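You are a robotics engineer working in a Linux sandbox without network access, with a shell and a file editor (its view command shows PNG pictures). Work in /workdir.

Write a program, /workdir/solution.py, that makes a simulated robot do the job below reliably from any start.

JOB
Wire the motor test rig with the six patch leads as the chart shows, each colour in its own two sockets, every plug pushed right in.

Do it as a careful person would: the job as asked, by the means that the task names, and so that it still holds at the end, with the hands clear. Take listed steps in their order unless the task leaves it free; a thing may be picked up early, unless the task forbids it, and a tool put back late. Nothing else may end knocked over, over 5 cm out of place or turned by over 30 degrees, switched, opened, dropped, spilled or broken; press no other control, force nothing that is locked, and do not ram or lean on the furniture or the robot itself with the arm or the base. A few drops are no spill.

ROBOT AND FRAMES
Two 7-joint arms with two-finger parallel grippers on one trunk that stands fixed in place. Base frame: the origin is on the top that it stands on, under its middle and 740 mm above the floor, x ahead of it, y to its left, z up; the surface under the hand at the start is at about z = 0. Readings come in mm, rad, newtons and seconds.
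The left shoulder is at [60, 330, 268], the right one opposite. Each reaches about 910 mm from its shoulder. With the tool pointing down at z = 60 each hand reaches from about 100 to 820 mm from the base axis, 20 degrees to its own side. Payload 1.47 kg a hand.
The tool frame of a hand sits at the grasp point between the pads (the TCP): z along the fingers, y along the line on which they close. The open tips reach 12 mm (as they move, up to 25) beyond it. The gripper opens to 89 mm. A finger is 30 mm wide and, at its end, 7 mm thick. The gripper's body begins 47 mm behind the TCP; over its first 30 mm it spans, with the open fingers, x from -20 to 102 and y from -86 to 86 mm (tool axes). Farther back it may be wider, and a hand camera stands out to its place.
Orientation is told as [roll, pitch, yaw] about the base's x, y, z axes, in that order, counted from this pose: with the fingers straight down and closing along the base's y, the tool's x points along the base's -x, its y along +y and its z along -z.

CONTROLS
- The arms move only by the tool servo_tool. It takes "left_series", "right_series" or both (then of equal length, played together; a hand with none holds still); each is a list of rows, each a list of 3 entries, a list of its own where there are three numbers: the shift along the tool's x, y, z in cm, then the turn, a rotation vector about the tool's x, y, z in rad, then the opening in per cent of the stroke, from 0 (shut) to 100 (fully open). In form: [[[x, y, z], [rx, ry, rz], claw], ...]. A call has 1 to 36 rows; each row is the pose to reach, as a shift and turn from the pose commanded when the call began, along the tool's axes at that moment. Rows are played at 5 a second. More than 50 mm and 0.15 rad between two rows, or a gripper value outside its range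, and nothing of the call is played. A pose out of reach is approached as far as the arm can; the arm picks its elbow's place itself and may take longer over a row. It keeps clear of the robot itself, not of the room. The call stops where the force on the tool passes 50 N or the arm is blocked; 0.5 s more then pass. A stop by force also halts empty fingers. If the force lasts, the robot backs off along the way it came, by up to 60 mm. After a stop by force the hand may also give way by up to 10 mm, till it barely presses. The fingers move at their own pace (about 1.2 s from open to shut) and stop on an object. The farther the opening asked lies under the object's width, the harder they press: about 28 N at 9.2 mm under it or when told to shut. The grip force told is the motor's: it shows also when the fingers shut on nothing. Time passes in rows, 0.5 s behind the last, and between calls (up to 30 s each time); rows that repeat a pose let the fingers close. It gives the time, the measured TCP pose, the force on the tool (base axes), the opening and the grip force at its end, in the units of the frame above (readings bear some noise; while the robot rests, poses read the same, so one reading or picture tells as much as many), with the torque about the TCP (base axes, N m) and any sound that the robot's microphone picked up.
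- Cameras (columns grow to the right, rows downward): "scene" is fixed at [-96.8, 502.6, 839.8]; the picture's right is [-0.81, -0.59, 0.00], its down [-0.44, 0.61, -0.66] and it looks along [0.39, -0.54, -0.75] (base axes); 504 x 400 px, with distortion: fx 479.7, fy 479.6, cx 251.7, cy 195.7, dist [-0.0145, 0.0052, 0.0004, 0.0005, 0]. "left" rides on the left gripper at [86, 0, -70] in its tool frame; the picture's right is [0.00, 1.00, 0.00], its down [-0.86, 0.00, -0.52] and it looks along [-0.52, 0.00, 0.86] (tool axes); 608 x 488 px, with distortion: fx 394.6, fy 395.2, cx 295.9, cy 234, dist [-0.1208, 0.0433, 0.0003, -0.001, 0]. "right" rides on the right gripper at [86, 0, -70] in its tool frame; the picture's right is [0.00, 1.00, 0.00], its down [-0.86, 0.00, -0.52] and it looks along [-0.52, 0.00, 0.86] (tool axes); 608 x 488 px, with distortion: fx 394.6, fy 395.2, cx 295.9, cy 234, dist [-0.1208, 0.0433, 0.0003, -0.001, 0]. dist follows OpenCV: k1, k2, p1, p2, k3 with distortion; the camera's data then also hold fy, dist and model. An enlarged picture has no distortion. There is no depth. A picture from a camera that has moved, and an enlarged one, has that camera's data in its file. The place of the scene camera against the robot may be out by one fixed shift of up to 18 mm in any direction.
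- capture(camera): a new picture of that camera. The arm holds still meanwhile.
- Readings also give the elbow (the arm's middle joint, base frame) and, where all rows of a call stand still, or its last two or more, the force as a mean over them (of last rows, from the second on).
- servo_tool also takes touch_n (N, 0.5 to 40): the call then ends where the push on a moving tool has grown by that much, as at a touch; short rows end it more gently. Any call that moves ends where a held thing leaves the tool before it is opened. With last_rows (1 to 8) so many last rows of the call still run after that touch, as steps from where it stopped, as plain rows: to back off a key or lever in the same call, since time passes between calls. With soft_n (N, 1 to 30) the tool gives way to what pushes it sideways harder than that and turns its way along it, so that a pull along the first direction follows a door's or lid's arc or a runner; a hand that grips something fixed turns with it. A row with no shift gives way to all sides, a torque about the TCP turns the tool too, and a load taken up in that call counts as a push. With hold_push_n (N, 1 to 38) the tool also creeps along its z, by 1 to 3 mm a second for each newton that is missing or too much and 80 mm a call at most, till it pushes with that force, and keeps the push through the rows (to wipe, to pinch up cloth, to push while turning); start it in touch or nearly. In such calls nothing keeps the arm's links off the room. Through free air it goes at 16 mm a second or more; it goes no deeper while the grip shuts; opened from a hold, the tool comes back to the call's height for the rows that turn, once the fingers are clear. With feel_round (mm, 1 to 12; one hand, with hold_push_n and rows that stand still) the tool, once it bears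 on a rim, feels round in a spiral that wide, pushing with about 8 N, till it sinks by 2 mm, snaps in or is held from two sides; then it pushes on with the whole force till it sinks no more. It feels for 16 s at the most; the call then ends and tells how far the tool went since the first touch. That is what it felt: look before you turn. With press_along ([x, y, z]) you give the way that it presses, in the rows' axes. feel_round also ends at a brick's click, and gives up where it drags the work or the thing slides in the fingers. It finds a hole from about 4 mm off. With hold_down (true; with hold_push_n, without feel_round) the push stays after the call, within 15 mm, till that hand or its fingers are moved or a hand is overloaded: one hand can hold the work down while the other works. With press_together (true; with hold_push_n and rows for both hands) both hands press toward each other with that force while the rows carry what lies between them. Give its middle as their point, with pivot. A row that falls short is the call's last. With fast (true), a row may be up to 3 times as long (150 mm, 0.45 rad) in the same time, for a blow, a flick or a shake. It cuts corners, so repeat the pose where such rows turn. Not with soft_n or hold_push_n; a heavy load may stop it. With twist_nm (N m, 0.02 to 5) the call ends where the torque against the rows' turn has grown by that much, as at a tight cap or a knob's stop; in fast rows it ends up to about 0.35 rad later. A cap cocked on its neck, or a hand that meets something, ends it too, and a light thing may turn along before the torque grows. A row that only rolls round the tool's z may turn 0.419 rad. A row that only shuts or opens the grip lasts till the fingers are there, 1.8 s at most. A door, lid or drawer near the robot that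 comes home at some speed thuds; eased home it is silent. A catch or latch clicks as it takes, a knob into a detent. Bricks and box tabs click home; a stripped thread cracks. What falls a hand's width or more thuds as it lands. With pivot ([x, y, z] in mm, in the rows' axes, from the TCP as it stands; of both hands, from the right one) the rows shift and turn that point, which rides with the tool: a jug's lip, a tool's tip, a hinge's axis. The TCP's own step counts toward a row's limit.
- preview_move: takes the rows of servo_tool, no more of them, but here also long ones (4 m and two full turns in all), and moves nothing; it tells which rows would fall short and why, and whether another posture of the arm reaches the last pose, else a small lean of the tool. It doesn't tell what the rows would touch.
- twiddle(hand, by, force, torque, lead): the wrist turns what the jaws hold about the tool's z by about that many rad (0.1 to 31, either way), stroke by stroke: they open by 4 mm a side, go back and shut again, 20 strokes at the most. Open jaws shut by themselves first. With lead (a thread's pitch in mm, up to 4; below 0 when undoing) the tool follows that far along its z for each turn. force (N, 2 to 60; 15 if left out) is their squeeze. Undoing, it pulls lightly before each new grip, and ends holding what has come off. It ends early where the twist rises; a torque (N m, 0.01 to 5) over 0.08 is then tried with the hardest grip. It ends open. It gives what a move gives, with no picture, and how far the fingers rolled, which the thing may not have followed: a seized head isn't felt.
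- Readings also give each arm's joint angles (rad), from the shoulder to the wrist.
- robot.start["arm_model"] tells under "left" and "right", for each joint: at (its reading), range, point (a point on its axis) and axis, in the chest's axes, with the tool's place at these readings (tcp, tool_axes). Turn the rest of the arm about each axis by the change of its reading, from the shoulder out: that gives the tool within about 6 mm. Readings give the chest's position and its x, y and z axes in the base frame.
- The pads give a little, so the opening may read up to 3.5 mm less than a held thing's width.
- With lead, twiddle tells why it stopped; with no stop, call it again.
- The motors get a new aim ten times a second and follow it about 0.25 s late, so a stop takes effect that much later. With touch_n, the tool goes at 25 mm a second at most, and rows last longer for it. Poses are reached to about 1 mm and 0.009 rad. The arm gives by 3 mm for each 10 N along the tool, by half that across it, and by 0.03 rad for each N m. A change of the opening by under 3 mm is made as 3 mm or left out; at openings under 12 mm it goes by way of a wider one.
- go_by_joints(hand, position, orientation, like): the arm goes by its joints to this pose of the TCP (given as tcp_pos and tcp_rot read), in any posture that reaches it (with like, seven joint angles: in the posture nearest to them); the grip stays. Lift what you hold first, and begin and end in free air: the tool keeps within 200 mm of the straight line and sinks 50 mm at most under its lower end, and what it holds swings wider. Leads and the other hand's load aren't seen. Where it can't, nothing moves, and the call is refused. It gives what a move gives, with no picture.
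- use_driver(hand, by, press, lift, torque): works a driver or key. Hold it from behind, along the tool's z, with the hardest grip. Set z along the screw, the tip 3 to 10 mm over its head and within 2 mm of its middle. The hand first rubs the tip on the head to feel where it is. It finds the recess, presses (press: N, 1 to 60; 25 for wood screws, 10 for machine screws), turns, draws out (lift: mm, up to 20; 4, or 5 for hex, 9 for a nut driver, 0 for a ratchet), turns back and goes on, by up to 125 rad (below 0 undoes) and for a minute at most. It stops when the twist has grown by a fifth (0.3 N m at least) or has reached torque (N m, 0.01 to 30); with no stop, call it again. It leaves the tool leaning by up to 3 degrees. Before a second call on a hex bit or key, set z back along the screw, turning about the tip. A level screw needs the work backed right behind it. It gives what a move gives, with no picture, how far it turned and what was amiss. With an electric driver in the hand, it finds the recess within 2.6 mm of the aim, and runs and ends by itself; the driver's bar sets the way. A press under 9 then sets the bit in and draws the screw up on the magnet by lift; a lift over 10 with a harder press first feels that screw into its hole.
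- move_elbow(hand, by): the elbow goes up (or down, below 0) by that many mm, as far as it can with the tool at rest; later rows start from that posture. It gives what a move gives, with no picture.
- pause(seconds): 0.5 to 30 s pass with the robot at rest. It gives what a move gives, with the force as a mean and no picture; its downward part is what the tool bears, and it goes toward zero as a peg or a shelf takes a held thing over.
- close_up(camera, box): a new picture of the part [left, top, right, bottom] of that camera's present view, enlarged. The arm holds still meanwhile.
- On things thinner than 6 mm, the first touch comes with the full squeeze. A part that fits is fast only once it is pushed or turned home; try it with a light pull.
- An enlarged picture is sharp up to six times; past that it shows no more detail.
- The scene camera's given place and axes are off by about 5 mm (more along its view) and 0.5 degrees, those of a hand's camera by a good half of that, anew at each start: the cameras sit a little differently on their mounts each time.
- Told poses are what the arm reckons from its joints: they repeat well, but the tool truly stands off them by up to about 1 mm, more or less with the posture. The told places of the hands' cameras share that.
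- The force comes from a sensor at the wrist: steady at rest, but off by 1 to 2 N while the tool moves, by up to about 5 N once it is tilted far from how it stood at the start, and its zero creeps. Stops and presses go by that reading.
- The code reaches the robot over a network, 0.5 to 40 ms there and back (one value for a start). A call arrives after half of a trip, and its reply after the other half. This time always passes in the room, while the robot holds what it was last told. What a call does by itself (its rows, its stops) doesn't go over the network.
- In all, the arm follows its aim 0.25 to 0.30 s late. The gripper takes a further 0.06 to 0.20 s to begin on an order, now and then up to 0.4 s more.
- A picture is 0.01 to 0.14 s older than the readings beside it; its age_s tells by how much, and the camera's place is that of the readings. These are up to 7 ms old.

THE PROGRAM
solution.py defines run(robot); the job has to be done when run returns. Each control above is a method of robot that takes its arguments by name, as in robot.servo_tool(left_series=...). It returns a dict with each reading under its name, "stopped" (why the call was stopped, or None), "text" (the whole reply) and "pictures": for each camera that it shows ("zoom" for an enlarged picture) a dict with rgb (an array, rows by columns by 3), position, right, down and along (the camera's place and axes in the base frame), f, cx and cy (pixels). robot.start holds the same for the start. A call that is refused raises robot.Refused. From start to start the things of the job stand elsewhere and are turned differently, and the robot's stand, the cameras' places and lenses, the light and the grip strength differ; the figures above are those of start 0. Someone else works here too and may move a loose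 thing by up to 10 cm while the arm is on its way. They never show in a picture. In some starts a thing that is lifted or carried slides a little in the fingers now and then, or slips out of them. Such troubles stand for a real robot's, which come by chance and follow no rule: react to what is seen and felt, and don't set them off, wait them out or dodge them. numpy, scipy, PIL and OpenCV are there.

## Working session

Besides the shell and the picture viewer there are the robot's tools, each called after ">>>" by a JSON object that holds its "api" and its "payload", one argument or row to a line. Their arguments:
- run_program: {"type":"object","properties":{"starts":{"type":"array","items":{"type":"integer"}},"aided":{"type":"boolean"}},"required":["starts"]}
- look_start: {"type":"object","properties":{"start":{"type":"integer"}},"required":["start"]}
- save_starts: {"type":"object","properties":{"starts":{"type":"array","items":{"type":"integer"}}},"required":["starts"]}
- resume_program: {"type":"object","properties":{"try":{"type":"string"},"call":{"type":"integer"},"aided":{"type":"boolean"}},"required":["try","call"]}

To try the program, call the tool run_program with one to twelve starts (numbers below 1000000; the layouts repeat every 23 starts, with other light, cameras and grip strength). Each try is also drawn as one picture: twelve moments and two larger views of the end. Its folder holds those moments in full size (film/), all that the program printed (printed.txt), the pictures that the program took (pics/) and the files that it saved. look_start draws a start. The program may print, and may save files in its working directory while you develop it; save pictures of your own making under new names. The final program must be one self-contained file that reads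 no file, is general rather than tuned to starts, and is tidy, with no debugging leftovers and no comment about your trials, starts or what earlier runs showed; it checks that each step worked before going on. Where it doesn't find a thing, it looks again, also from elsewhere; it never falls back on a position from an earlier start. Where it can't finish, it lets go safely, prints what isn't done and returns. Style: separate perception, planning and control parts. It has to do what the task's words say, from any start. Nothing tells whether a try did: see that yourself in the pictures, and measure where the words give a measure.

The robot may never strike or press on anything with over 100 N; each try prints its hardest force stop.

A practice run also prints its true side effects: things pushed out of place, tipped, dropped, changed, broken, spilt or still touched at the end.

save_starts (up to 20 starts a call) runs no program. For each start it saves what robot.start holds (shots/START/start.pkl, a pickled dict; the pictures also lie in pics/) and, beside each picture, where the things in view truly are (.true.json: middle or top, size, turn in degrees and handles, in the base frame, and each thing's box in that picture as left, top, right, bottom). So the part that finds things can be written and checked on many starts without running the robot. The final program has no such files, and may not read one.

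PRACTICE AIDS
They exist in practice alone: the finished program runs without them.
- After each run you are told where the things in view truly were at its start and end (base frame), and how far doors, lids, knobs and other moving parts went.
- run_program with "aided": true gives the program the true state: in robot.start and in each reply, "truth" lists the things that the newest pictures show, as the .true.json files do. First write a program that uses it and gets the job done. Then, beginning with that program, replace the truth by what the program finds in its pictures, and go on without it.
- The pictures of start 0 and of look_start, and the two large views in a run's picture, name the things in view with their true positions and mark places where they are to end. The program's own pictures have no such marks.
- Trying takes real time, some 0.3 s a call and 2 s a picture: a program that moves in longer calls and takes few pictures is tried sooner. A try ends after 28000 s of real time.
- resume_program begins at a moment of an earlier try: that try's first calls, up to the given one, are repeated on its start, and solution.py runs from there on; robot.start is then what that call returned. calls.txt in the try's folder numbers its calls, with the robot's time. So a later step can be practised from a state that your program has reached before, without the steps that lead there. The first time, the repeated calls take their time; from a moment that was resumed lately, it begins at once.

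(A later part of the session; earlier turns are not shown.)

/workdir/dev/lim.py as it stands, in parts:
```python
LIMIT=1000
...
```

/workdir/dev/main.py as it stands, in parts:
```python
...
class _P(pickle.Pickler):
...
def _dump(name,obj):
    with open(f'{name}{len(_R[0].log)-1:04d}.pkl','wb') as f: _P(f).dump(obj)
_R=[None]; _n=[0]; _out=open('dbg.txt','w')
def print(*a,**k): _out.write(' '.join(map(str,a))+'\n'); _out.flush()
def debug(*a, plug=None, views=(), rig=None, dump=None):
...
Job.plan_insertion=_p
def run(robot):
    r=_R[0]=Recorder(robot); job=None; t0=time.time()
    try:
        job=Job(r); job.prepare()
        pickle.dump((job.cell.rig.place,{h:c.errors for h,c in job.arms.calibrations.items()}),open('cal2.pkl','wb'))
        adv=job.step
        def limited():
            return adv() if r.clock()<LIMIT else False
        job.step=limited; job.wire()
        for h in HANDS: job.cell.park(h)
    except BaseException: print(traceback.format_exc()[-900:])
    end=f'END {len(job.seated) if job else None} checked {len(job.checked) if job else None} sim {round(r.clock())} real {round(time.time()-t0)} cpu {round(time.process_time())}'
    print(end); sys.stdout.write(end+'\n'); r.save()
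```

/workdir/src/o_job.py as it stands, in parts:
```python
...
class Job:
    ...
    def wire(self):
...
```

```bash
cd /workdir; python3 - <<'E'
s=open('dev/main.py').read()
s=s.replace("""        adv=job.step
        def limited():
            return adv() if r.clock()<LIMIT else False
        job.step=limited; job.wire()""","""        job.wire()""")
s=s.replace("def run(robot):","""_st=Job.step
def _s(s): return _st(s) if _R[0].clock()<LIMIT else False
Job.step=_s
def run(robot):""")
s=s.replace("""    with open(f'{name}{len(_R[0].log)-1:04d}.pkl','wb') as f: _P(f).dump(obj)""","""    try:
        with open(f'{name}{len(_R[0].log)-1:04d}.pkl','wb') as f: _P(f).dump(obj)
    except Exception as e: print('dump failed',e)""")
open('dev/main.py','w').write(s)
E
cat src/o_job.py src/n_handwork.py
```

```text
# ======================================================================
# The job
# ======================================================================

GOOD_COST, WORST_COST = 5.0, 8.0
STANDING_SCORE = 0.45
PREFERRED_ORDER = ("red", "blue", "green", "yellow", "white", "black")


class Job:
    def __init__(self, robot):
        self.cell = Cell(robot)
        self.arms, self.work = self.cell.arms, Handwork(self.cell)
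        self.wiring, self.lookout = {}, None
        self.seated, self.standing = {}, {}
        self.tries = dict.fromkeys(COLOURS, 0)
        self.presses, self.checked = dict.fromkeys(SOCKETS, 0), set()
        self.failed_grasps, self.failed_landings = [], []

    def prepare(self):
        self.cell.calibrate()
        self.wiring = self.cell.read_wiring()
        self.lookout = Lookout(self.cell)

    def socket(self, name):
        return self.cell.rig.sockets[name]

    @staticmethod
    def proud(plug):
        return plug.origin[2] - PANEL_Z - BODY_FOOT

    def seated_of(self, colour):
        return [self.seated[name] for name in self.wiring[colour] if name in self.seated]

    # ---- choosing what to do

    def obstacles(self, colour):
        """Points where a plug of this colour should not be laid down."""
        courses = [cable_course(*self.seated_of(c)) for c in COLOURS if len(self.seated_of(c)) == 2]
        sockets = [self.socket(name)[None] for name in [*self.seated, *self.wiring[colour]]]
        return np.vstack(courses + sockets + [self.lookout.cables[c] for c in COLOURS if c != colour])

    def landing_costs(self, colour, spots):
        costs = spot_costs(self.cell.room, spots, self.obstacles(colour))
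        for spot in (spot for c, spot in self.failed_landings if c == colour):
            costs += 1.2 * np.exp(-(np.linalg.norm(spots - spot, axis=1) / 45) ** 2)
        return costs

    def best_carry(self, place, plan):
        """The cheapest of the carries that `plan` makes for each hand; the second hand is asked only if need be."""
        best = None
        for penalty, hand in zip((0.0, 0.5), self.cell.hands_for(place)):
            if best is None or best.cost > GOOD_COST:
                for carry in filter(None, plan(hand, self.cell.room_for(hand))):
                    carry.cost += penalty
                    best = carry if best is None or carry.cost < best.cost else best
        return best

    def with_failures(self, poses, costs):
        """The costs of grasps, raised for those like one that has failed."""
        for failed in self.failed_grasps:
            costs = costs + 3.0 * ((np.linalg.norm(poses[:, :3] - failed[:3], axis=1) < 8)
                                   & (np.linalg.norm(frames_of(poses) - frames_of(failed), axis=(1, 2)) < 0.4))
        return costs

    def errands(self, colour, plug, far_end):
        """The ways of a plug into the free sockets of its colour: (socket's name, landing, line, boot costs)."""
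        room = self.cell.room
        empty = [self.socket(name) for name in SOCKETS if name not in self.seated and name not in self.wiring[colour]]
        for name, other in itertools.permutations(self.wiring[colour]):
            socket, partner = self.socket(name), self.seated.get(other)
            if name in self.seated:
                continue
            headings = boot_costs(socket, self.socket(other), partner, empty) - 0.5
            if partner:
                yield name, None, second_plug_line(plug, partner, socket), headings
                continue
            spots = ground_spots(room.rig, socket, 115, 170, 10)
            for cost, landing in landings(room, spots, self.landing_costs(colour, spots), socket)[:2]:
                aside = np.maximum(np.abs(wrap(YAWS - heading(landing - socket))) - 1.0, 0)
                yield name, landing, first_plug_line(plug, far_end, landing, socket), headings + 0.6 * cost + aside ** 2

    def plan_insertion(self, colour, plug, clutter, far_end):
        """The best carry of a plug into a free socket of its colour, or None."""
        room, others = self.cell.room, list(self.seated.values())
        rolled, roll = rolled_down(plug)
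        poses, costs = plug_grasps(room, rolled, clutter, others + self.lookout.others(plug))
        debug("grasps", costs[:3], round(np.degrees(roll)))
        if len(poses) == 0:
            return None
        costs = self.with_failures(poses, costs) + 1.5 * roll ** 2
        errands = [(name, landing, line, socket_ends(room, rolled, poses, self.socket(name), headings, others))
                   for name, landing, line, headings in self.errands(colour, rolled, far_end)]

        def plan(hand, room):
            postures = room.kinematics[hand].postures(poses, room.joints[hand])
            for name, landing, line, ends in errands:
                carry = plan_carry(room, hand, poses, costs, line, *ends, postures)
                if carry:
                    carry.plug, carry.held = plug, rolled.seen_from(carry.route[0])
                    carry.socket, carry.landing = name, landing
                yield carry

        return self.best_carry(plug.origin, plan)

    def plan_relay(self, colour, plug, clutter, far_end):
        """The best carry of a loose lead by its cable to where its plugs will be easier to take, or None."""
        room = self.cell.room
        pinches = cable_pinches(room, clutter, colour, plug, list(self.seated.values()) + self.lookout.others(plug))
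        pinches = sorted(((place, poses, self.with_failures(poses, costs)) for place, poses, costs in pinches),
                         key=lambda pinch: pinch[2].min())
        spots = ground_spots(room.rig, plug.origin, 0, 420, 15)
        costs = self.landing_costs(colour, spots) + np.linalg.norm(spots - plug.origin, axis=1) / 600
        lays = []
        for spot in (spot for _, spot in landings(room, spots, costs, room.rig.origin)[:4]):
            goal = np.where(np.abs(np.linalg.norm(spots - spot, axis=1) - 135) < 20, costs, np.inf).argmin()
            cost, _ = landings(room, spot[None], self.landing_costs(colour, spot[None]), spots[goal], 1)[0]
            lays.append((cost + 0.5 * costs[goal], spot, spots[goal]))
        for (place, poses, costs), (_, landing, goal) in itertools.product(pinches[:4], sorted(lays, key=lambda lay: lay[0])[:2]):
            line = relay_line(place, far_end, landing, goal)
            ends = pose_with(FINGER_END * UP, line.points[-1], YAWS[:, None] * UP)
            end_costs = furniture_costs(room, ends) + plug_costs(ends, list(self.seated.values()))
            end_angles, end_costs = np.tile(ends[:, 3:], (len(poses), 1, 1)), np.tile(end_costs, (len(poses), 1))
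            carry = self.best_carry(place, lambda hand, room: [plan_carry(room, hand, poses, costs, line, end_angles, end_costs)])
            if carry:
                carry.landing = landing
                return carry
        return None

    def next_colour(self):
        """A lead that is half done, else one that lies uppermost; None when all are done."""
        lookout = self.lookout
        begun = [c for c in COLOURS if len(self.seated_of(c)) == 1]
        fresh = [c for c in COLOURS if not self.seated_of(c)]
        urgent = [c for c in begun if self.tries[c] < 8 or not fresh]
        if urgent:
            colour = min(urgent, key=self.tries.get)
            lookout.search({colour: self.seated_of(colour)}, 150.0)
            return colour
        if not fresh:
            return None

        def rank(colour):
            return (4 * sum(lower == colour and upper in fresh for upper, lower in lookout.crossings)
                    + 3 * (2 - sum(plug.score > SURE_SCORE for plug in lookout.plugs[colour]))
                    + 1.5 * self.tries[colour] + 0.5 * PREFERRED_ORDER.index(colour))

        likeliest = lookout.hints[min(fresh, key=rank)]
        group = [c for c in fresh if cKDTree(likeliest).query(lookout.hints[c])[0].min() < 230]
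        lookout.search({c: [] for c in group}, 125.0)
        if not any(plug.score > SURE_SCORE for c in group for plug in lookout.plugs[c]):
            lookout.search({c: [] for c in group}, np.inf)
        return min(group, key=rank)

    # ---- doing it

    def lay_far_end(self, colour, carry, width):
        """Carries the lead until its far end lies on the landing spot, setting that down anew if it lies amiss."""
        hand, route, work = carry.hand, carry.route, self.work
        above, laid = carry.line.corners[-4], carry.line.corners[-3]
        self.lookout.forget(colour)
        self.lookout.hints[colour] = carry.landing[None]
        self.failed_landings.append((colour, carry.landing))
        work.carry(hand, route[1:laid + 1], width)
        shift = np.zeros(3)
        for again in (True, True, False):
            plug = self.lookout.glance(hand, colour, carry.landing)
            debug("landed", plug and (plug.middle - carry.landing).round(), plug=plug, views=[self.arms.last_view], rig=self.cell.rig)
            if plug is None:
                return
            self.lookout.hints[colour] = plug.middle[None]
            costs = self.landing_costs(colour, np.array([lifted(plug.middle, self.cell.rig.height(plug.middle)), carry.landing]))
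            if not again or costs[0] < costs[1] + 1.2 and np.linalg.norm(plug.middle - carry.landing) < 45:
                return
            back = shifted(route[above:laid + 1], shift)[::-1]
            shift = np.clip(shift + lifted(carry.landing - plug.middle, 0), -80, 80)
            down = shifted(route[above:laid + 1], shift)
            detour = np.vstack([back, raised(np.array([back[-1], down[0]]), 35.0), down])
            if not (arm_can_follow(self.cell.room, hand, detour, 3.0) and hand_is_clear(self.cell.room, detour)):
                return
            work.carry(hand, detour, width)

    def insert(self, colour, carry):
        hand, work = carry.hand, self.work
        debug("insert", colour, carry.socket, hand, round(carry.cost, 1), carry.route[0], carry.route[-1][3:], None if carry.landing is None else self.cell.rig.to_local(carry.landing).round())
        self.failed_grasps.append(carry.route[0])
        work.come_above(carry, OPENING, 40.0)
        work.take(hand, shifted(carry.route[0], work.drift(hand, colour, carry.plug)), PLUG_WIDTHS)
        self.standing.pop(colour, None)
        done = 0
        if carry.landing is not None:
            self.lay_far_end(colour, carry, PLUG_WIDTHS[0])
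            done = carry.line.corners[-3]
        work.carry(hand, carry.route[done + 1:carry.line.corners[-2] + 1], PLUG_WIDTHS[0])
        held, socket = work.inspect(hand, colour, carry.held), self.socket(carry.socket)
        self.standing[colour], self.presses[carry.socket] = carry.socket, 0
        work.set_in(hand, held, socket, carry.route[-1][5])
        self.press_home(colour, carry.socket, heading(carry.held.carried_to(carry.route[-1]).boot))

    def press_home(self, colour, name, boot):
        self.presses[name] += 1
        top = self.socket(name) + SEATED_TOP * UP
        touch = self.best_carry(top, lambda hand, room: [plan_touch(room, hand, top, list(self.seated.values()))])
        if touch is None or not self.work.press(touch):
            raise Setback(f"the {colour} plug is not home in {name}")
        self.note_seated(colour, name, boot)

    def note_seated(self, colour, name, boot):
        self.seated[name] = seated_plug(self.socket(name), boot)
        self.standing.pop(colour, None)
        self.lookout.forget(colour)
        debug("SEATED", colour, name, len(self.seated))

    def relay(self, colour, carry):
        hand, work = carry.hand, self.work
        debug("relay", colour, hand, round(carry.cost, 1), carry.route[0], self.cell.rig.to_local(carry.landing).round())
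        self.failed_grasps.append(carry.route[0])
        work.come_above(carry, OPENING, 40.0)
        work.take(hand, carry.route[0], CABLE_WIDTHS)
        self.lay_far_end(colour, carry, CABLE_WIDTHS[0])
        work.carry(hand, carry.route[carry.line.corners[-3] + 1:carry.line.corners[-2] + 1], CABLE_WIDTHS[0])
        work.withdraw(hand)

    def settle_doubt(self, colour):
        """Looks at a socket where a plug may have been left standing, and presses that home or else takes it anew."""
        name = self.standing[colour]
        plug, clutter = self.lookout.measure_standing(colour, self.socket(name))
        if plug.score < STANDING_SCORE:
            del self.standing[colour]
            self.lookout.hints[colour] = self.socket(name)[None]
        elif self.presses[name] and self.proud(plug) < 1.0:
            self.note_seated(colour, name, heading(plug.boot))
        elif self.presses[name] < 2:
            self.press_home(colour, name, heading(plug.boot))
        else:
            self.presses[name] = 0
            self.take_anew(colour, plug, clutter, None)

    def check(self, name):
        """Looks whether a plug is still home in its socket."""
        colour = next(colour for colour, names in self.wiring.items() if name in names)
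        plug, _ = self.lookout.measure_standing(colour, self.socket(name), 2)
        if plug.score > STANDING_SCORE and self.proud(plug) < 1.5:
            self.checked.add(name)
        else:
            del self.seated[name]
            self.standing[colour], self.presses[name] = name, 0

    def take_anew(self, colour, plug, clutter, far_end):
        """Pulls a plug out of its socket and sets it in again, with its lead laid out afresh."""
        carry = self.plan_insertion(colour, plug, clutter, far_end)
        if carry is None:
            raise Setback(f"no way to take the {colour} plug out again")
        self.insert(colour, carry)

    def advance(self, colour):
        """Seats one plug of a colour, or else lays the lead out better."""
        self.tries[colour] += 1
        seen, measured, best = self.lookout.plugs[colour], [], None
        for rough in sorted(seen, key=lambda p: plug_grasps(self.cell.room, rolled_down(p)[0], None, [])[1].min(initial=5.0)):
            far_end = next((p for p in seen if p is not rough), None)
            plug, clutter = self.lookout.measure(colour, rough)
            measured.append((plug, clutter, far_end))
            carry = self.plan_insertion(colour, *measured[-1]) if plug.score > SURE_SCORE - 0.05 else None
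            if carry and (best is None or carry.cost < best.cost):
                best = carry
            if best and best.cost < GOOD_COST:
                break
        measured = [m for m in measured if m[0].score > 0.3]
        if best and best.cost < WORST_COST + 0.5 * self.tries[colour]:
            self.insert(colour, best)
        elif self.seated_of(colour):
            name = next(name for name in self.wiring[colour] if name in self.seated)
            plug, clutter = self.lookout.measure_standing(colour, self.socket(name))
            self.standing[colour] = name
            del self.seated[name]
            self.take_anew(colour, plug, clutter, measured[0][0] if measured else None)
        elif relays := list(filter(None, (self.plan_relay(colour, *m) for m in measured))):
            self.relay(colour, min(relays, key=lambda carry: carry.cost))
        elif best:
            self.insert(colour, best)
        else:
            raise Setback(f"no way to take the {colour} lead")

    def step(self):
        """Does the next thing; tells whether there was any left to do."""
        if self.standing:
            self.settle_doubt(next(iter(self.standing)))
            return True
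        colour = self.next_colour()
        if colour is not None and self.tries[colour] < 16:
            self.checked.clear()
            self.advance(colour)
        elif unchecked := [name for name in SOCKETS if name in self.seated and name not in self.checked]:
            self.check(unchecked[0])
        else:
            return False
        return True

    def wire(self):
        for _ in range(150):
            try:
                if not self.step():
                    return
            except Setback as setback:
                print("Setback:", setback)
                for hand in set(HANDS) - self.cell.parked:
                    self.work.withdraw(hand)

# ======================================================================
# Control: taking, setting in and pressing home
# ======================================================================

SEATED_TOP = BODY_FOOT - BODY_TOP
PLUG_WIDTHS, CABLE_WIDTHS = (10.0, 13.6), (0.9, 7.5)
STEEPEST_PITCH = np.radians(63.0)
PRESS_FORCES = (7.0, 12.0, 16.0, 19.0, 21.0, 23.0, 25.0, 27.0, 29.0, 30.0, 30.0, 30.0)


class Handwork:
    def __init__(self, cell):
        self.cell, self.arms = cell, cell.arms

    def lower(self, hand, goal, touch, step=1.5):
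        """Goes slowly toward a pose until it is there or touches; returns how far above it the hand stopped."""
        self.arms.move(hand, goal, step, touch_n=touch)
        return self.arms.poses[hand][2] - goal[2]

    def come_above(self, carry, opening, height):
        hand = carry.hand
        self.cell.park(other_hand(hand))
        if not self.cell.go(hand, carry.entry):
            raise Setback(f"the {hand} arm has no way to the plug")
        self.arms.reach(hand, straight_route(self.arms.poses[hand], raised(carry.route[0], height), 20.0), opening=opening)

    def drift(self, hand, colour, plug):
        """Looks from above the grasp whether the plug is still there, and returns how far off it seems."""
        if not in_picture(self.arms.poses[hand][None], plug.middle[None]).all():
            return np.zeros(3)
        view = self.arms.enlarged(hand, plug.middle, 30.0)
        fitter = PlugFitter([view], [lead_maps(view, view.px_per_mm(plug.middle))[1][colour]], plug.middle)
        seen = fitter.refine(plug.origin, plug.frame, near_pose(plug, 1.5, 0.01))
        debug("drift", seen.middle - plug.middle, plug=seen, views=[view], rig=self.cell.rig)
        if fitter.colour_share(seen.origin[None], seen.frame[None])[0] < 0.3:
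            raise Setback(f"the {colour} plug is no longer where it was")
        return (seen.middle - plug.middle) * (seen.score > 0.5)

    def take(self, hand, pose, widths):
        """Comes down to a pose, shuts the fingers, and checks that what they hold is of the right width."""
        if self.lower(hand, raised(pose, 5.0), 8.0, 5.0) > 3 or self.lower(hand, raised(pose, -0.6), 3.5, 1.0) > 4.0:
            raise Setback(f"something stops the fingers {self.arms.poses[hand][2] - pose[2]:.0f} mm too high")
        self.arms.set_opening(hand, 0.0)
        debug("shut", self.arms.openings[hand], "high", round(self.arms.poses[hand][2] - pose[2], 1))
        if not widths[0] < self.arms.openings[hand] < widths[1]:
            raise Setback(f"the fingers shut to {self.arms.openings[hand]:.1f} mm")

    def carry(self, hand, poses, width):
        for first in range(0, len(poses), 6):
            if not arm_can_follow(self.cell.room, hand, poses[first:], -12.0):
                raise Setback(f"the {hand} arm has no room to go on")
            self.arms.reach_through(hand, poses[first:first + 6], 25.0)
            if self.arms.openings[hand] < width:
                raise Setback("the lead slipped out of the fingers")

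    def inspect(self, hand, colour, held):
        """How the plug now sits in the fingers, which it should do as `held`: the other hand looks from the side."""
        cell, other = self.cell, other_hand(hand)
        cost, showing = plan_showing(cell.room, hand, self.arms.poses[hand], held) or (np.inf, None)
        if cost > 10.0:
            debug("inspect none", cost)
            return held
        self.carry(hand, [showing], PLUG_WIDTHS[0])
        pose = self.arms.poses[hand]
        cell.go_to_best(other, *side_look_choices(cell.room, other, held, pose))
        view = self.arms.enlarged(other, held.carried_to(pose).origin + 6 * held.carried_to(pose).pin, 36.0)
        cell.park(other)
        seen = HeldPlugFitter(view, colour, pose).fit(held)
        debug("inspect", round(cost, 1), (seen.tip - held.tip) @ np.c_[np.cross([0, 1, 0], held.pin), held.pin], plug=seen.carried_to(pose), views=[view], rig=self.cell.rig, dump=(colour, held, pose, seen))
        return seen if seen.score > 0.35 else held

    def set_in(self, hand, held, socket, yaw):
        """Lowers the pin into the socket as far as it goes easily and the fingers allow, and lets go."""
        angles = upright_angles(held.pin, yaw)
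        if angles[1] > STEEPEST_PITCH + 0.2:
            raise Setback("the plug has turned too far in the fingers")
        angles[1] = min(angles[1], STEEPEST_PITCH)
        mouth = pose_with(held.tip, socket, angles)
        goal = raised(mouth, -min(14.5, carried(mouth, HAND_POINTS)[:, 2].min() - PANEL_Z - 0.3))

        def depth():
            return mouth[2] - self.arms.poses[hand][2]

        self.arms.reach_through(hand, [raised(mouth, 12.0), raised(mouth, 3.0)])
        unloaded = self.arms.forces[hand]
        self.lower(hand, goal, 6.0)
        debug("depth", round(depth(), 1), "of", round(mouth[2] - goal[2], 1))
        if depth() < 4.0:
            self.arms.follow(hand, [self.arms.poses[hand]] * 3, hold_push_n=10.0, feel_round=4.0,
                             press_along=(-UP @ frames_of(mouth)).tolist())
            debug("feel", round(depth(), 1), (self.arms.poses[hand] - mouth)[:2], self.arms.forces[hand] - unloaded)
        self.bear_down(hand, (5.0, 7.0, 8.0, 8.0), unloaded, min(mouth[2] - 9.0, goal[2] + 4.0))
        debug("stood", round(depth(), 1))
        if depth() < 6.0 or self.arms.openings[hand] < PLUG_WIDTHS[0]:
            raise Setback("the pin didn't go into the socket")
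        self.arms.set_opening(hand, OPENING + 2)
        self.arms.reach_through(hand, [raised(self.arms.poses[hand], height) for height in (10.0, 35.0, ENTRY_RISE)])

    def bear_down(self, hand, forces, unloaded, floor):
        """Pushes down with each force in turn until the hand is below a height, eases off, and returns the height reached."""
        for force in forces:
            if self.arms.poses[hand][2] > floor:
                self.arms.push(hand, force, unloaded)
                debug("  push", force, round(self.arms.poses[hand][2] - floor, 1), self.arms.forces[hand] - unloaded) if VERBOSE else None
        reached = self.arms.poses[hand][2]
        for _ in range(4):
            if np.linalg.norm(self.arms.forces[hand] - unloaded) > 2.5:
                self.arms.push(hand, 0.0, unloaded)
        return reached

    def press(self, touch):
        """Pushes on the top of the plug in a socket with the shut fingers, and tells whether it is home."""
        hand, top = touch.hand, touch.route[0]
        self.come_above(touch, 0.0, 17.0)
        unloaded = self.arms.forces[hand]
        first = self.lower(hand, raised(top, -4.0), 4.0) - 4.0
        proud = self.bear_down(hand, PRESS_FORCES, unloaded, top[2] + 0.8) - top[2]
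        if proud < 0.8:
            proud = self.bear_down(hand, (10.0, 16.0), unloaded, top[2] - 2.5) - top[2]
        debug("press", round(first, 1), round(proud, 1))
        self.arms.move(hand, raised(top, 15.0))
        self.arms.reach_through(hand, [raised(top, ENTRY_RISE)])
        return -2.5 < proud < 0.8

    def withdraw(self, hand):
        """Sets down whatever the hand holds, and lifts it clear with the fingers wide enough to keep hold of nothing."""
        def height():
            return self.cell.room.furniture_distance(carried(self.arms.poses[hand], HAND_POINTS)).min()

        if self.arms.claws[hand] == 0 and self.arms.openings[hand] > 1.0:
            self.arms.move(hand, raised(self.arms.poses[hand], -max(height() - 8, 0)), 5.0, touch_n=5.0)
        if height() < ENTRY_RISE - 20:
            self.arms.set_opening(hand, OPENING + 2)
            tips = carried(self.arms.poses[hand], HAND_POINTS[HAND_POINTS[:, 2] > 15])
            above = raised(self.arms.poses[hand], max((self.cell.rig.height(tips, 25.0) + 3 - tips[:, 2]).max(), 3))
            self.arms.move(hand, above, 10.0)
            self.arms.set_opening(hand, 44.0)
            self.arms.move(hand, raised(above, ENTRY_RISE - height()), 20.0)
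        self.arms.set_opening(hand, OPENING)
```

```bash
cd /workdir; cat src/j_carry.py src/i_grasp.py
```

```text
# ======================================================================
# Planning: where things are to go, and the way there
# ======================================================================

CABLE_LENGTH = 176.0
LEAD_LENGTH = CABLE_LENGTH + 2 * BOOT_END
CARRY_Z, ENTRY_RISE = 300.0, 130.0
YAWS = np.arange(24) * np.pi / 12


def upright_angles(pin, yaws):
    """Roll, pitch and yaw of the tool that point a pin, given in the tool's axes, straight down."""
    x, y, z = TOOL_DOWN @ pin
    return np.stack(np.broadcast_arrays(np.arctan(y / z), np.arctan2(x, np.hypot(y, z)), yaws), -1)


def cable_course(a, b):
    """About where the cable lies between two seated plugs."""
    t = np.linspace(0, 1, 30)[:, None]
    reaches = np.arange(10, 200, 5.0)[:, None, None]
    curves = ((1 - t) ** 3 * a.boot_end + 3 * (1 - t) ** 2 * t * (a.boot_end + reaches * a.boot)
              + 3 * (1 - t) * t ** 2 * (b.boot_end + reaches * b.boot) + t ** 3 * b.boot_end)
    lengths = np.linalg.norm(np.diff(curves, axis=1), axis=-1).sum(1)
    return curves[np.abs(lengths - CABLE_LENGTH).argmin()]


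def boot_costs(socket, partner_socket, partner, empty_sockets):
    """For each of YAWS as the boot's heading: how ill the cable would lie. `partner` is the other plug, if seated."""
    chord, costs = heading(partner_socket - socket), []
    natural = np.interp(np.linalg.norm(partner_socket - socket), [105, 160], np.radians([75, 50]))
    for boot in YAWS:
        off = wrap(boot - chord)
        other = partner or seated_plug(partner_socket, chord + np.pi - off)
        course = cable_course(seated_plug(socket, boot), other)
        cost = 0.8 * (abs(off) - natural) ** 2 + 4.0 * max(abs(off) - 1.8, 0)
        cost += 0.8 * max(np.sin(off) * np.sin(heading(other.boot) - chord + np.pi), 0)
        for empty in empty_sockets:
            cost += 1.5 * np.exp(-(np.linalg.norm((course - empty)[:, :2], axis=1).min() / 25) ** 2)
        costs.append(cost)
    return np.array(costs)


def ground_spots(rig, near, nearest, farthest, step):
    """Places on the table and what stands on it, within a range of distances from a point."""
    spots = near[:2] + grid(*[np.arange(-farthest, farthest + 1, step)] * 2)
    distances = np.linalg.norm(spots - near[:2], axis=1)
    spots = spots[(distances >= nearest) & (distances <= farthest)]
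    return lifted(spots, rig.height(spots))


def spot_costs(room, spots, obstacles):
    """How ill each spot suits as an open, flat place for a plug that may miss it by a few centimetres."""
    ways = level(np.arange(16) * np.pi / 8)
    around = spots[:, None] + np.vstack([radius * ways for radius in (10, 20, 30, 42, 56)])
    above = around + 22 * UP
    uneven = ((room.rig.height(around) != spots[:, 2:]) | (room.furniture_distance(above) < 21.5)
              | (room.stand_distance(above) < 30) | (around[..., 0] < TABLE_EDGE_X))
    crowded = np.exp(-(cKDTree(obstacles[:, :2]).query(around[..., :2])[0] / 22) ** 2)
    return 12.0 * uneven.mean(1) + 5.0 * crowded.mean(1)


def pin_heading_costs(room, spot):
    """For each of YAWS as the pin's heading: how hard a plug that lies flat on the spot would be to take."""
    poses = pose_with(np.array([FINGER_HALF_WIDTH, 0, FINGER_END]), spot + 0.5 * UP - 12 * level(YAWS),
                      np.c_[0 * YAWS, np.full(len(YAWS), -0.55), YAWS])
    reach = np.full(len(YAWS), 4.0)
    for hand, arm in room.kinematics.items():
        away = np.linalg.norm((spot - arm.shoulder)[:2])
        if away < 650:
            cleared = cleared_for(room, hand)
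            joints, numbers = arm.postures(poses, room.joints[hand])
            np.minimum.at(reach, numbers, 0.5 * tightness(cleared.arm_margin(hand, joints) - 10) + max(away - 450, 0) / 100)
    costs = np.minimum(furniture_costs(room, poses) + reach, 4.0)
    return ndimage.gaussian_filter1d(costs, 2.0, mode="wrap")


def landings(room, spots, costs, toward, count=7):
    """The best few places for a plug that comes to lie with its boot `toward` a point: (cost, spot), the best first."""
    choices, costs = [], costs.copy()
    for _ in range(count):
        spot = spots[costs.argmin()]
        pins = heading(toward - spot) + np.array([-0.5, 0.5]) * np.pi
        choices.append((costs.min() + np.interp(pins, YAWS, pin_heading_costs(room, spot), period=2 * np.pi).mean(), spot))
        costs[np.linalg.norm(spots - spot, axis=1) < 45] += 10.0
    return sorted(choices, key=lambda choice: choice[0])


class Line:
    """A way for the thing held. A corner is a place, the share of the hand's yaw that is done by then, and
    the hand's slant there: -1 as it took hold, 0 upright, 1 as it is to end."""

    def __init__(self, corners):
        corners = np.array([np.r_[corner] for corner in corners], float)
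        steps, self.corners = [corners[0]], [0]
        for a, b in itertools.pairwise(corners):
            count = int(np.ceil(max(np.linalg.norm((b - a)[:3]) / 45, 14 * (b - a)[3], 4 * (b - a)[4], 1)))
            steps += list(np.linspace(a, b, count + 1)[1:])
            self.corners.append(len(steps) - 1)
        self.points, self.shares, self.slants = np.split(np.array(steps), [3, 4], 1)

    def routes(self, starts, end_angles):
        """The tool's poses along the line, from each pose at which it takes hold of the line's first point."""
        held = np.einsum("nji,nj->ni", frames_of(starts), self.points[0] - starts[:, :3])
        first, last = starts[:, None, 3:], end_angles[:, None]
        angles = np.concatenate([np.maximum(-self.slants, 0) * first[..., :2] + np.maximum(self.slants, 0) * last[..., :2],
                                 first[..., 2:] + self.shares * (last - first)[..., 2:]], -1)
        poses = np.concatenate([np.broadcast_to(self.points, angles.shape), angles], -1)
        return shifted(poses, -np.einsum("nkij,nj->nki", frames_of(poses), held))


def aloft(point):
    """A place high above a point, but not too close to the robot."""
    return np.array([max(point[0], 260.0), point[1], CARRY_Z])


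def peel_corners(place, far_end):
    """Corners that lift a lead off its ground by one place without dragging it; `far_end` is its other plug.

    A plug that stands in a hole of the rack is drawn out slantwise, in line with its boot and pin, lest it wedge."""
    if far_end is None:
        return [(place, 0, -1), (place + 28 * UP, 0, -1), ((place + aloft(place)) / 2, 0, -0.7), (aloft(place), 0.2, 0)]
    span, standing = np.linalg.norm(place - far_end.origin), far_end.tilt < 0.3
    outward = unit(place - far_end.origin)
    pull = unit(unit(lifted(far_end.boot if standing else outward, 0)) + (1.55 if standing else 4.0) * UP)
    corners = [(place, 0, -1), (place + 28 * UP - outward * np.clip(span - 195, 0, 8), 0, -1)]
    if span > 120:
        corners.append((far_end.origin + unit(outward + pull) * min(span, 185), 0, -0.5))
    return corners + [(far_end.origin + 175 * pull, 0.05, 0), (far_end.origin + 245 * pull, 0.15, 0),
                      (aloft(far_end.origin + 245 * pull), 0.3, 0)]


def socket_corners(socket):
    return [(socket + (PIN_TIP + 28) * UP, 1, 1), (socket + BODY_FOOT * UP, 1, 1)]


def landing_corners(landing, goal):
    """Corners that set the hanging end of a lead down on a spot, and tip it over toward where the hand goes next."""
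    return [(lifted(landing, CARRY_Z), 1, 0), (landing + 205 * UP, 1, 0),
            (lifted(landing + 0.4 * (goal - landing), landing[2] + 130), 1, 0)]


def first_plug_line(plug, far_end, landing, socket):
    """Lifts the whole lead, lays its far end on the landing spot, and ends with the plug in the socket."""
    return Line(peel_corners(plug.origin, far_end) + landing_corners(landing, socket) + socket_corners(socket))


def relay_line(pinch, far_end, landing, goal):
    """Lifts the whole lead by its cable, lays its far end on the landing spot and the near end on the goal."""
    return Line(peel_corners(pinch, far_end) + landing_corners(landing, goal) + [(goal + 50 * UP, 1, 0), (goal + 12 * UP, 1, 0)])


def within_reach(point, partner, reach=172):
    """The nearest place to a point that the cable of a seated plug allows."""
    offset = point - partner.origin
    return partner.origin + offset * min(1.0, reach / np.linalg.norm(offset))


def second_plug_line(plug, partner, socket):
    """Keeps within the cable's reach of the seated partner, and ends with the plug in the socket."""
    high = within_reach(lifted(plug.origin + 0.15 * (partner.origin - plug.origin), 135), partner)
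    return Line([(plug.origin, 0, -1), (plug.origin + 25 * UP, 0, -1), (high, 0.1, -0.2),
                 (within_reach(lifted(socket, 135), partner), 1, 0.6)] + socket_corners(socket))


def socket_ends(room, plug, poses, socket, heading_costs, others):
    """For each grasp and each of YAWS: the tool's angles with the plug in the socket, and their costs."""
    angles, costs = [], []
    for pose in poses:
        held = plug.seen_from(pose)
        ends = pose_with(held.origin, socket + (BODY_FOOT + 1.0) * UP, upright_angles(held.pin, YAWS))
        ends = raised(ends, np.maximum(PANEL_Z - carried(ends, HAND_POINTS)[..., 2].min(1), 0) + 0.1)
        boots = np.interp(heading(frames_of(ends) @ held.boot), YAWS, heading_costs, period=2 * np.pi)
        angles.append(ends[:, 3:])
        costs.append(boots + furniture_costs(room, ends) + plug_costs(ends, others))
    return np.array(angles), np.array(costs)


class Carry:
    """A planned carry: the posture above the grasp, and the tool's poses from the grasp on."""

    def __init__(self, hand, cost, entry, route, line):
        self.hand, self.cost, self.entry, self.route, self.line = hand, cost, entry, route, line


def track(room, hand, joints, routes, least=0.0):
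    """Follows routes from postures as the servo would, while the clearance is above `least`: the last postures,
    and the least clearance on the way."""
    joints, margins = joints.copy(), np.full(len(joints), np.inf)
    for step in range(routes.shape[1]):
        alive = margins > least
        if not alive.any():
            break
        joints[alive], error = room.kinematics[hand].approach(joints[alive], routes[alive, step], 3)
        margins[alive] = np.minimum(margins[alive], np.where(error < 0.01, room.arm_margin(hand, joints[alive]), -np.inf))
    return joints, margins


def plan_carry(room, hand, poses, costs, line, end_angles, end_costs, postures=None):
    """The best way for a hand to take hold at one of the poses and follow the line; None if there is none."""
    joints, numbers = postures or room.kinematics[hand].postures(poses, room.joints[hand])
    if len(joints) == 0:
        return None
    rises = np.linspace(0, ENTRY_RISE, 4)
    entries, margins = track(room, hand, joints, raised(poses[numbers, None], rises * np.ones((len(joints), 1))))
    start_costs = costs[numbers] + 0.1 * travel_cost(room.joints[hand], entries) + 0.25 * tightness(margins)
    posture, end, way = grid(range(len(joints)), range(end_costs.shape[1]), (0, 1)).astype(int).T
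    starts, ends = poses[numbers[posture]], end_angles[numbers[posture], end].copy()
    spin = wrap(ends[:, 2] - starts[:, 5])
    spin -= way * 2 * np.pi * np.sign(spin)
    ends[:, 2] = starts[:, 5] + spin
    totals = start_costs[posture] + end_costs[numbers[posture], end] + 0.06 * spin ** 2
    order = np.argsort(totals)[:np.isfinite(totals).sum()]
    best = None
    for batch in np.array_split(order[:2400], np.arange(300, min(len(order), 2400), 300)):
        if len(batch) == 0 or (best and best.cost < totals[batch[0]] + 0.3):
            break
        routes = line.routes(starts[batch], ends[batch])
        leaving = raised(routes[:, -1:], rises[1:] * np.ones((len(batch), 1)))
        margins = track(room, hand, joints[posture[batch]], np.concatenate([routes, leaving], 1))[1]
        trial = totals[batch] + 0.5 * tightness(margins - 5)
        for k in np.argsort(trial)[:20]:
            if trial[k] < (best.cost if best else np.inf) and hand_is_clear(room, routes[k, 1:-1]):
                best = Carry(hand, trial[k], entries[posture[batch[k]]], routes[k], line)
    return best


def plan_touch(room, hand, place, others):
    """The best way for a hand to come straight down on a place with the end of its shut fingers, or else
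    slanting, with their lower edge; None if there is none."""
    best, present = None, pose_of(*(part[0] for part in room.kinematics[hand].forward(room.joints[hand][None])[:2]))
    for pitch in (0.0, 0.35, 0.7, -0.35):
        if best is None or best.cost > 2.0:
            angles = grid([0.0], [pitch], YAWS[::2])
            poses = pose_with(np.array([-np.sign(pitch) * FINGER_HALF_WIDTH, 0, finger_reach(0)]), place, angles)
            costs = (furniture_costs(room, poses) + plug_costs(poses, others) + 1.5 * abs(pitch)
                     + 0.15 * np.abs(wrap(poses[:, 5] - present[5])))
            line = Line([(place + height * UP, 0, 1) for height in (0, 15, 30)])
            touch = plan_carry(room, hand, poses, costs, line, poses[:, None, 3:], np.zeros((len(poses), 1)))
            best = touch if best is None or touch and touch.cost < best.cost else best
    return best


def plan_showing(room, hand, pose, held):
    """A pose near the present one in which to show a held plug to the other hand's camera: (cost, pose), or None."""
    best = None
    for spin in (0.0, 0.5, -0.5, 1.0, -1.0, 1.5, -1.5):
        showing = pose_with(held.tip, held.carried_to(pose).tip + 12 * UP, pose[3:] + spin * UP)
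        route = straight_route(pose, showing, 30.0)
        joints, margins = track(room, hand, room.joints[hand][None], route[None])
        if (best is None or best[0] > 4.5) and margins[0] > 3 and hand_is_clear(room, route):
            costs = side_look_choices(room.with_posture(hand, joints[0]), other_hand(hand), held, showing)[1]
            option = (costs.min(initial=np.inf) + abs(spin), showing)
            best = option if best is None or option[0] < best[0] else best
    return best


def hand_is_clear(room, route):
    points = carried(route, HAND_POINTS)
    return min(room.furniture_distance(points).min(), room.stand_distance(points).min() - 8) > 5


def arm_can_follow(room, hand, poses, least):
    """Whether an arm keeps a clearance above `least` on its way from where it is through some poses."""
    route = np.vstack([poses[:1]] + [straight_route(a, b, 45.0) for a, b in itertools.pairwise(poses)])
    return track(room, hand, room.joints[hand][None], route[None], least)[1][0] > least

# ======================================================================
# Planning: how to take hold of a plug or a cable
# ======================================================================
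# A plug is held by the upper half of its body, with the fingers slanting by up to 62 degrees to the pin.
# So one that lies flat can be picked up and then stood in a socket without a change of grip.

OPENING, FINGER_END, PAD_INSET = 18.0, 24.8, 1.0
HAND_POINTS = hand_points(OPENING)
PLUG_SPHERES = np.array([(0, 0, z, BODY_RADIUS) for z in (-13, -8, -3, 2, 7)] + [(0, 0, z, 2) for z in (12, 18, 24)])
BOOT_SPHERES = np.array([(7, 0, 0, 3.1), (10, 0, 0, 2.85), (13, 0, 0, 2.6), (16, 0, 0, 2.35)])


def finger_gaps(points, radii, inner, opening):
    """How far spheres, in the tool's axes, are from the room that the fingers sweep between two openings."""
    x, y, z = np.abs(points[..., 0]), np.abs(points[..., 1]), points[..., 2]
    gaps = [corner_distance(x - x1, np.maximum(inner / 2 - y, y - y1), z - z1) for _, x1, _, y1, _, z1 in hand_boxes(opening)[:2]]
    return (np.minimum(*gaps) - radii).min(-1)


def furniture_costs(room, poses):
    """The cost of the hand's nearness to the furniture; the fingertips may come down on a surface."""
    points = carried(poses, HAND_POINTS)
    tips = HAND_POINTS[:, 2] > 15
    beside = room.furniture_distance(points[:, tips] + 3 * UP).min(1) - 2.2
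    rest = np.minimum(room.furniture_distance(points[:, ~tips]), room.stand_distance(points[:, ~tips]) - 8).min(1)
    return np.where((beside > 0) & (rest > 3.5), np.clip(1 - rest / 12, 0, 1) ** 2, np.inf)


def plug_costs(poses, others):
    """The cost of the hand's coming down on or near other plugs."""
    if not others:
        return np.zeros(len(poses))
    points = carried(poses, HAND_POINTS)
    places = np.vstack([[p.top + 3 * p.pin, p.origin + 5 * p.pin, p.tip - 6 * p.pin - 3 * UP] for p in others])
    across, nearest = cKDTree(places[:, :2]).query(points[..., :2])
    gaps = np.hypot(across, np.maximum(points[..., 2] - places[nearest, 2], 0)).min(1) - BODY_RADIUS
    return 4.0 * np.clip(1 - gaps / 7, 0, 1.5) ** 2


def clutter_costs(clutter, rig, poses, inner, opening):
    """The cost of leads under the fingers, or between them and what they are to close on."""
    ys = np.arange(inner, opening / 2 + FINGER_THICKNESS + 0.6, 1.7)
    faces = np.vstack([grid(np.linspace(-15, 15, 16), ys, [FINGER_END]), grid([-15, 15], ys, FINGER_END - np.arange(2, 16, 2)),
                       grid(np.linspace(-8, 8, 7), opening / 2 + np.array([10, 13]), [FINGER_END - 9])])
    faces = np.vstack([faces, faces * [1, -1, 1]])
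    points = carried(poses, faces)
    telling = (points[..., 2] < rig.height(points) + 4.5) | (np.abs(faces[:, 1]) < opening / 2)
    under, near = (np.clip((clutter.heights(points, margin) - points[..., 2]) / 2, 0, 1) for margin in (0, 2.5))
    return ((0.05 * under + 0.006 * near) * (1 + 3 * telling)).sum(1)


def rolled_down(plug):
    """A lying plug as it will be once a finger has come down on its slanting boot; and the angle that it rolls."""
    side = unit(np.cross(UP, plug.pin))
    side *= np.sign(side @ plug.boot)
    angle = heading(side @ plug.frame)
    if abs(plug.pin[2]) > 0.5 or plug.boot[2] < 0 or abs(angle) > np.radians(58):
        return plug, 0.0
    return Plug(plug.origin - 1.0 * abs(angle) * side, plug.frame @ turn(angle * UP), plug.score), abs(angle)


def plug_grasps(room, plug, clutter, others):
    """Poses of the tool for taking a plug such that it can be set in a socket, with their costs."""
    level_spin = heading(np.cross(UP, plug.pin) @ plug.frame) if plug.tilt > 0.5 else 0.0
    spins = level_spin + np.radians(np.r_[0:360:15, -7, 7, 173, 187])
    slant, spin, depth, across = grid(np.radians([0, 20, 35, 45, 55, 62]), spins, [-5, -3.4, -1.5, 0.5, 3], [-4, 0, 2.5, 4.5, 7]).T
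    y = level(spin) @ plug.frame.T
    u = np.cross(y, plug.pin)
    cos, sin = np.cos(slant)[:, None], np.sin(slant)[:, None]
    frames = np.stack([cos * u - sin * plug.pin, y, sin * u + cos * plug.pin], -1)
    tcps = plug.origin + depth[:, None] * plug.pin - across[:, None] * frames[:, :, 0] - FINGER_END * frames[:, :, 2]

    def in_tool(points):
        return (points - tcps[:, None]) @ frames

    def spheres(table):
        return table[:, :3] @ plug.frame.T + plug.origin

    axis = in_tool(plug.origin + np.arange(BODY_TOP + 1.125, BODY_FOOT - 1, 0.25)[:, None] * plug.pin)
    contact = 0.25 * ((np.abs(axis[..., 0]) < FINGER_HALF_WIDTH - 0.8) & (axis[..., 2] < FINGER_END - PAD_INSET)).sum(1)
    overhang = depth + (across + FINGER_HALF_WIDTH) * np.sin(slant) - BODY_FOOT
    boot_gap = finger_gaps(in_tool(spheres(BOOT_SPHERES)), BOOT_SPHERES[:, 3], 2 * BODY_RADIUS, OPENING)
    boot_way, body_way = (np.min([finger_gaps(in_tool(spheres(table) - rise * UP), table[:, 3], OPENING, OPENING)
                                  for rise in range(3, 34, 5)], 0) for table in (BOOT_SPHERES, PLUG_SPHERES))
    good = ((contact > 6.5) & (overhang < 6.5) & (boot_gap > -1.3) & (boot_way > -0.5) & (body_way > 1.2)
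            & (frames[:, 2, 2] < -0.45))
    costs = ((np.maximum(12 - contact, 0) / 3.5) ** 2 + 0.1 * np.maximum(overhang - 2, 0) ** 2
             + 0.15 * np.maximum(1.0 - boot_gap, 0) + 0.2 * np.maximum(3.0 - body_way, 0) + 0.3 * slant ** 2)[good]
    poses = pose_of(tcps[good], frames[good])
    if good.any():
        costs += furniture_costs(room, poses)
    poses, costs = poses[np.isfinite(costs)], costs[np.isfinite(costs)]
    if len(poses):
        costs += plug_costs(poses, others)
    if len(poses) and clutter:
        costs += clutter_costs(clutter, room.rig, poses, BODY_RADIUS + 1.5, OPENING)
    return varied_best(poses, costs, 14 if plug.tilt > 0.5 else 36)


def cable_pinches(room, clutter, colour, plug, others):
    """Points of the cable near a plug, the best first: (point, tool poses, their costs)."""
    points = clutter.points[colour]
    points = points[segment_distance(points, plug.top, plug.tip) > 17]
    places, ways, costs = [plug.boot_end + 2 * plug.boot], [plug.boot], [3.0 * (plug.score < SURE_SCORE)]
    for point in points[np.unique(np.round(points[:, :2] / 5), axis=0, return_index=True)[1]]:
        near = points[np.linalg.norm((points - point)[:, :2], axis=1) < 7]
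        if len(near) > 12:
            _, spreads, axes = np.linalg.svd((near - near.mean(0))[:, :2], full_matrices=False)
            places.append(near.mean(0))
            ways.append(axes[0])
            costs.append(0.5 + np.linalg.norm(places[-1] - plug.boot_end) / 25 + 3 * spreads[1] / spreads[0])
    options = []
    for place, way, cost in zip(places, ways, costs):
        turned, pitch, offset = grid([0, np.pi, 0.3, -0.3, np.pi + 0.3, np.pi - 0.3], [0, -0.35, 0.35], [-11, -5, 0, 5, 11]).T
        angles = np.c_[0 * pitch, pitch, heading(way) + turned]
        poses = np.array([pose_with(np.array([x, 0, FINGER_END]), place - 9 * UP, a) for x, a in zip(offset, angles)])
        tips = carried(poses, HAND_POINTS[HAND_POINTS[:, 2] > 15])
        poses = raised(poses, np.maximum((room.rig.height(tips, 1.0) - tips[..., 2]).max(1), 0))
        depth = FINGER_END - np.einsum("nj,nj->n", place - poses[:, :3], frames_of(poses)[:, :, 2])
        total = (cost + np.where(depth > 1.0, np.maximum(3 - depth, 0) / 4, np.inf) + 2 * pitch ** 2 + np.abs(np.sin(turned))
                 + furniture_costs(room, poses) + plug_costs(poses, others + [plug])
                 + 0.5 * clutter_costs(clutter, room.rig, poses, OPENING / 2, OPENING))
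        options.append((place, *varied_best(poses, total, 6)))
    return sorted((option for option in options if len(option[2])), key=lambda option: option[2][0])


def varied_best(poses, costs, count):
    """The cheapest poses, leaving out those that are much like a cheaper one."""
    frames, kept = frames_of(poses) if len(poses) else [], []
    for k in np.argsort(costs):
        like = [j for j in kept if np.linalg.norm(frames[j] - frames[k]) < min(0.15 + 0.05 * len(kept), 0.7)
                and np.linalg.norm(poses[j, :3] - poses[k, :3]) < 20]
        if not like and np.isfinite(costs[k]) and len(kept) < count:
            kept.append(k)
    return poses[kept], costs[kept]
```

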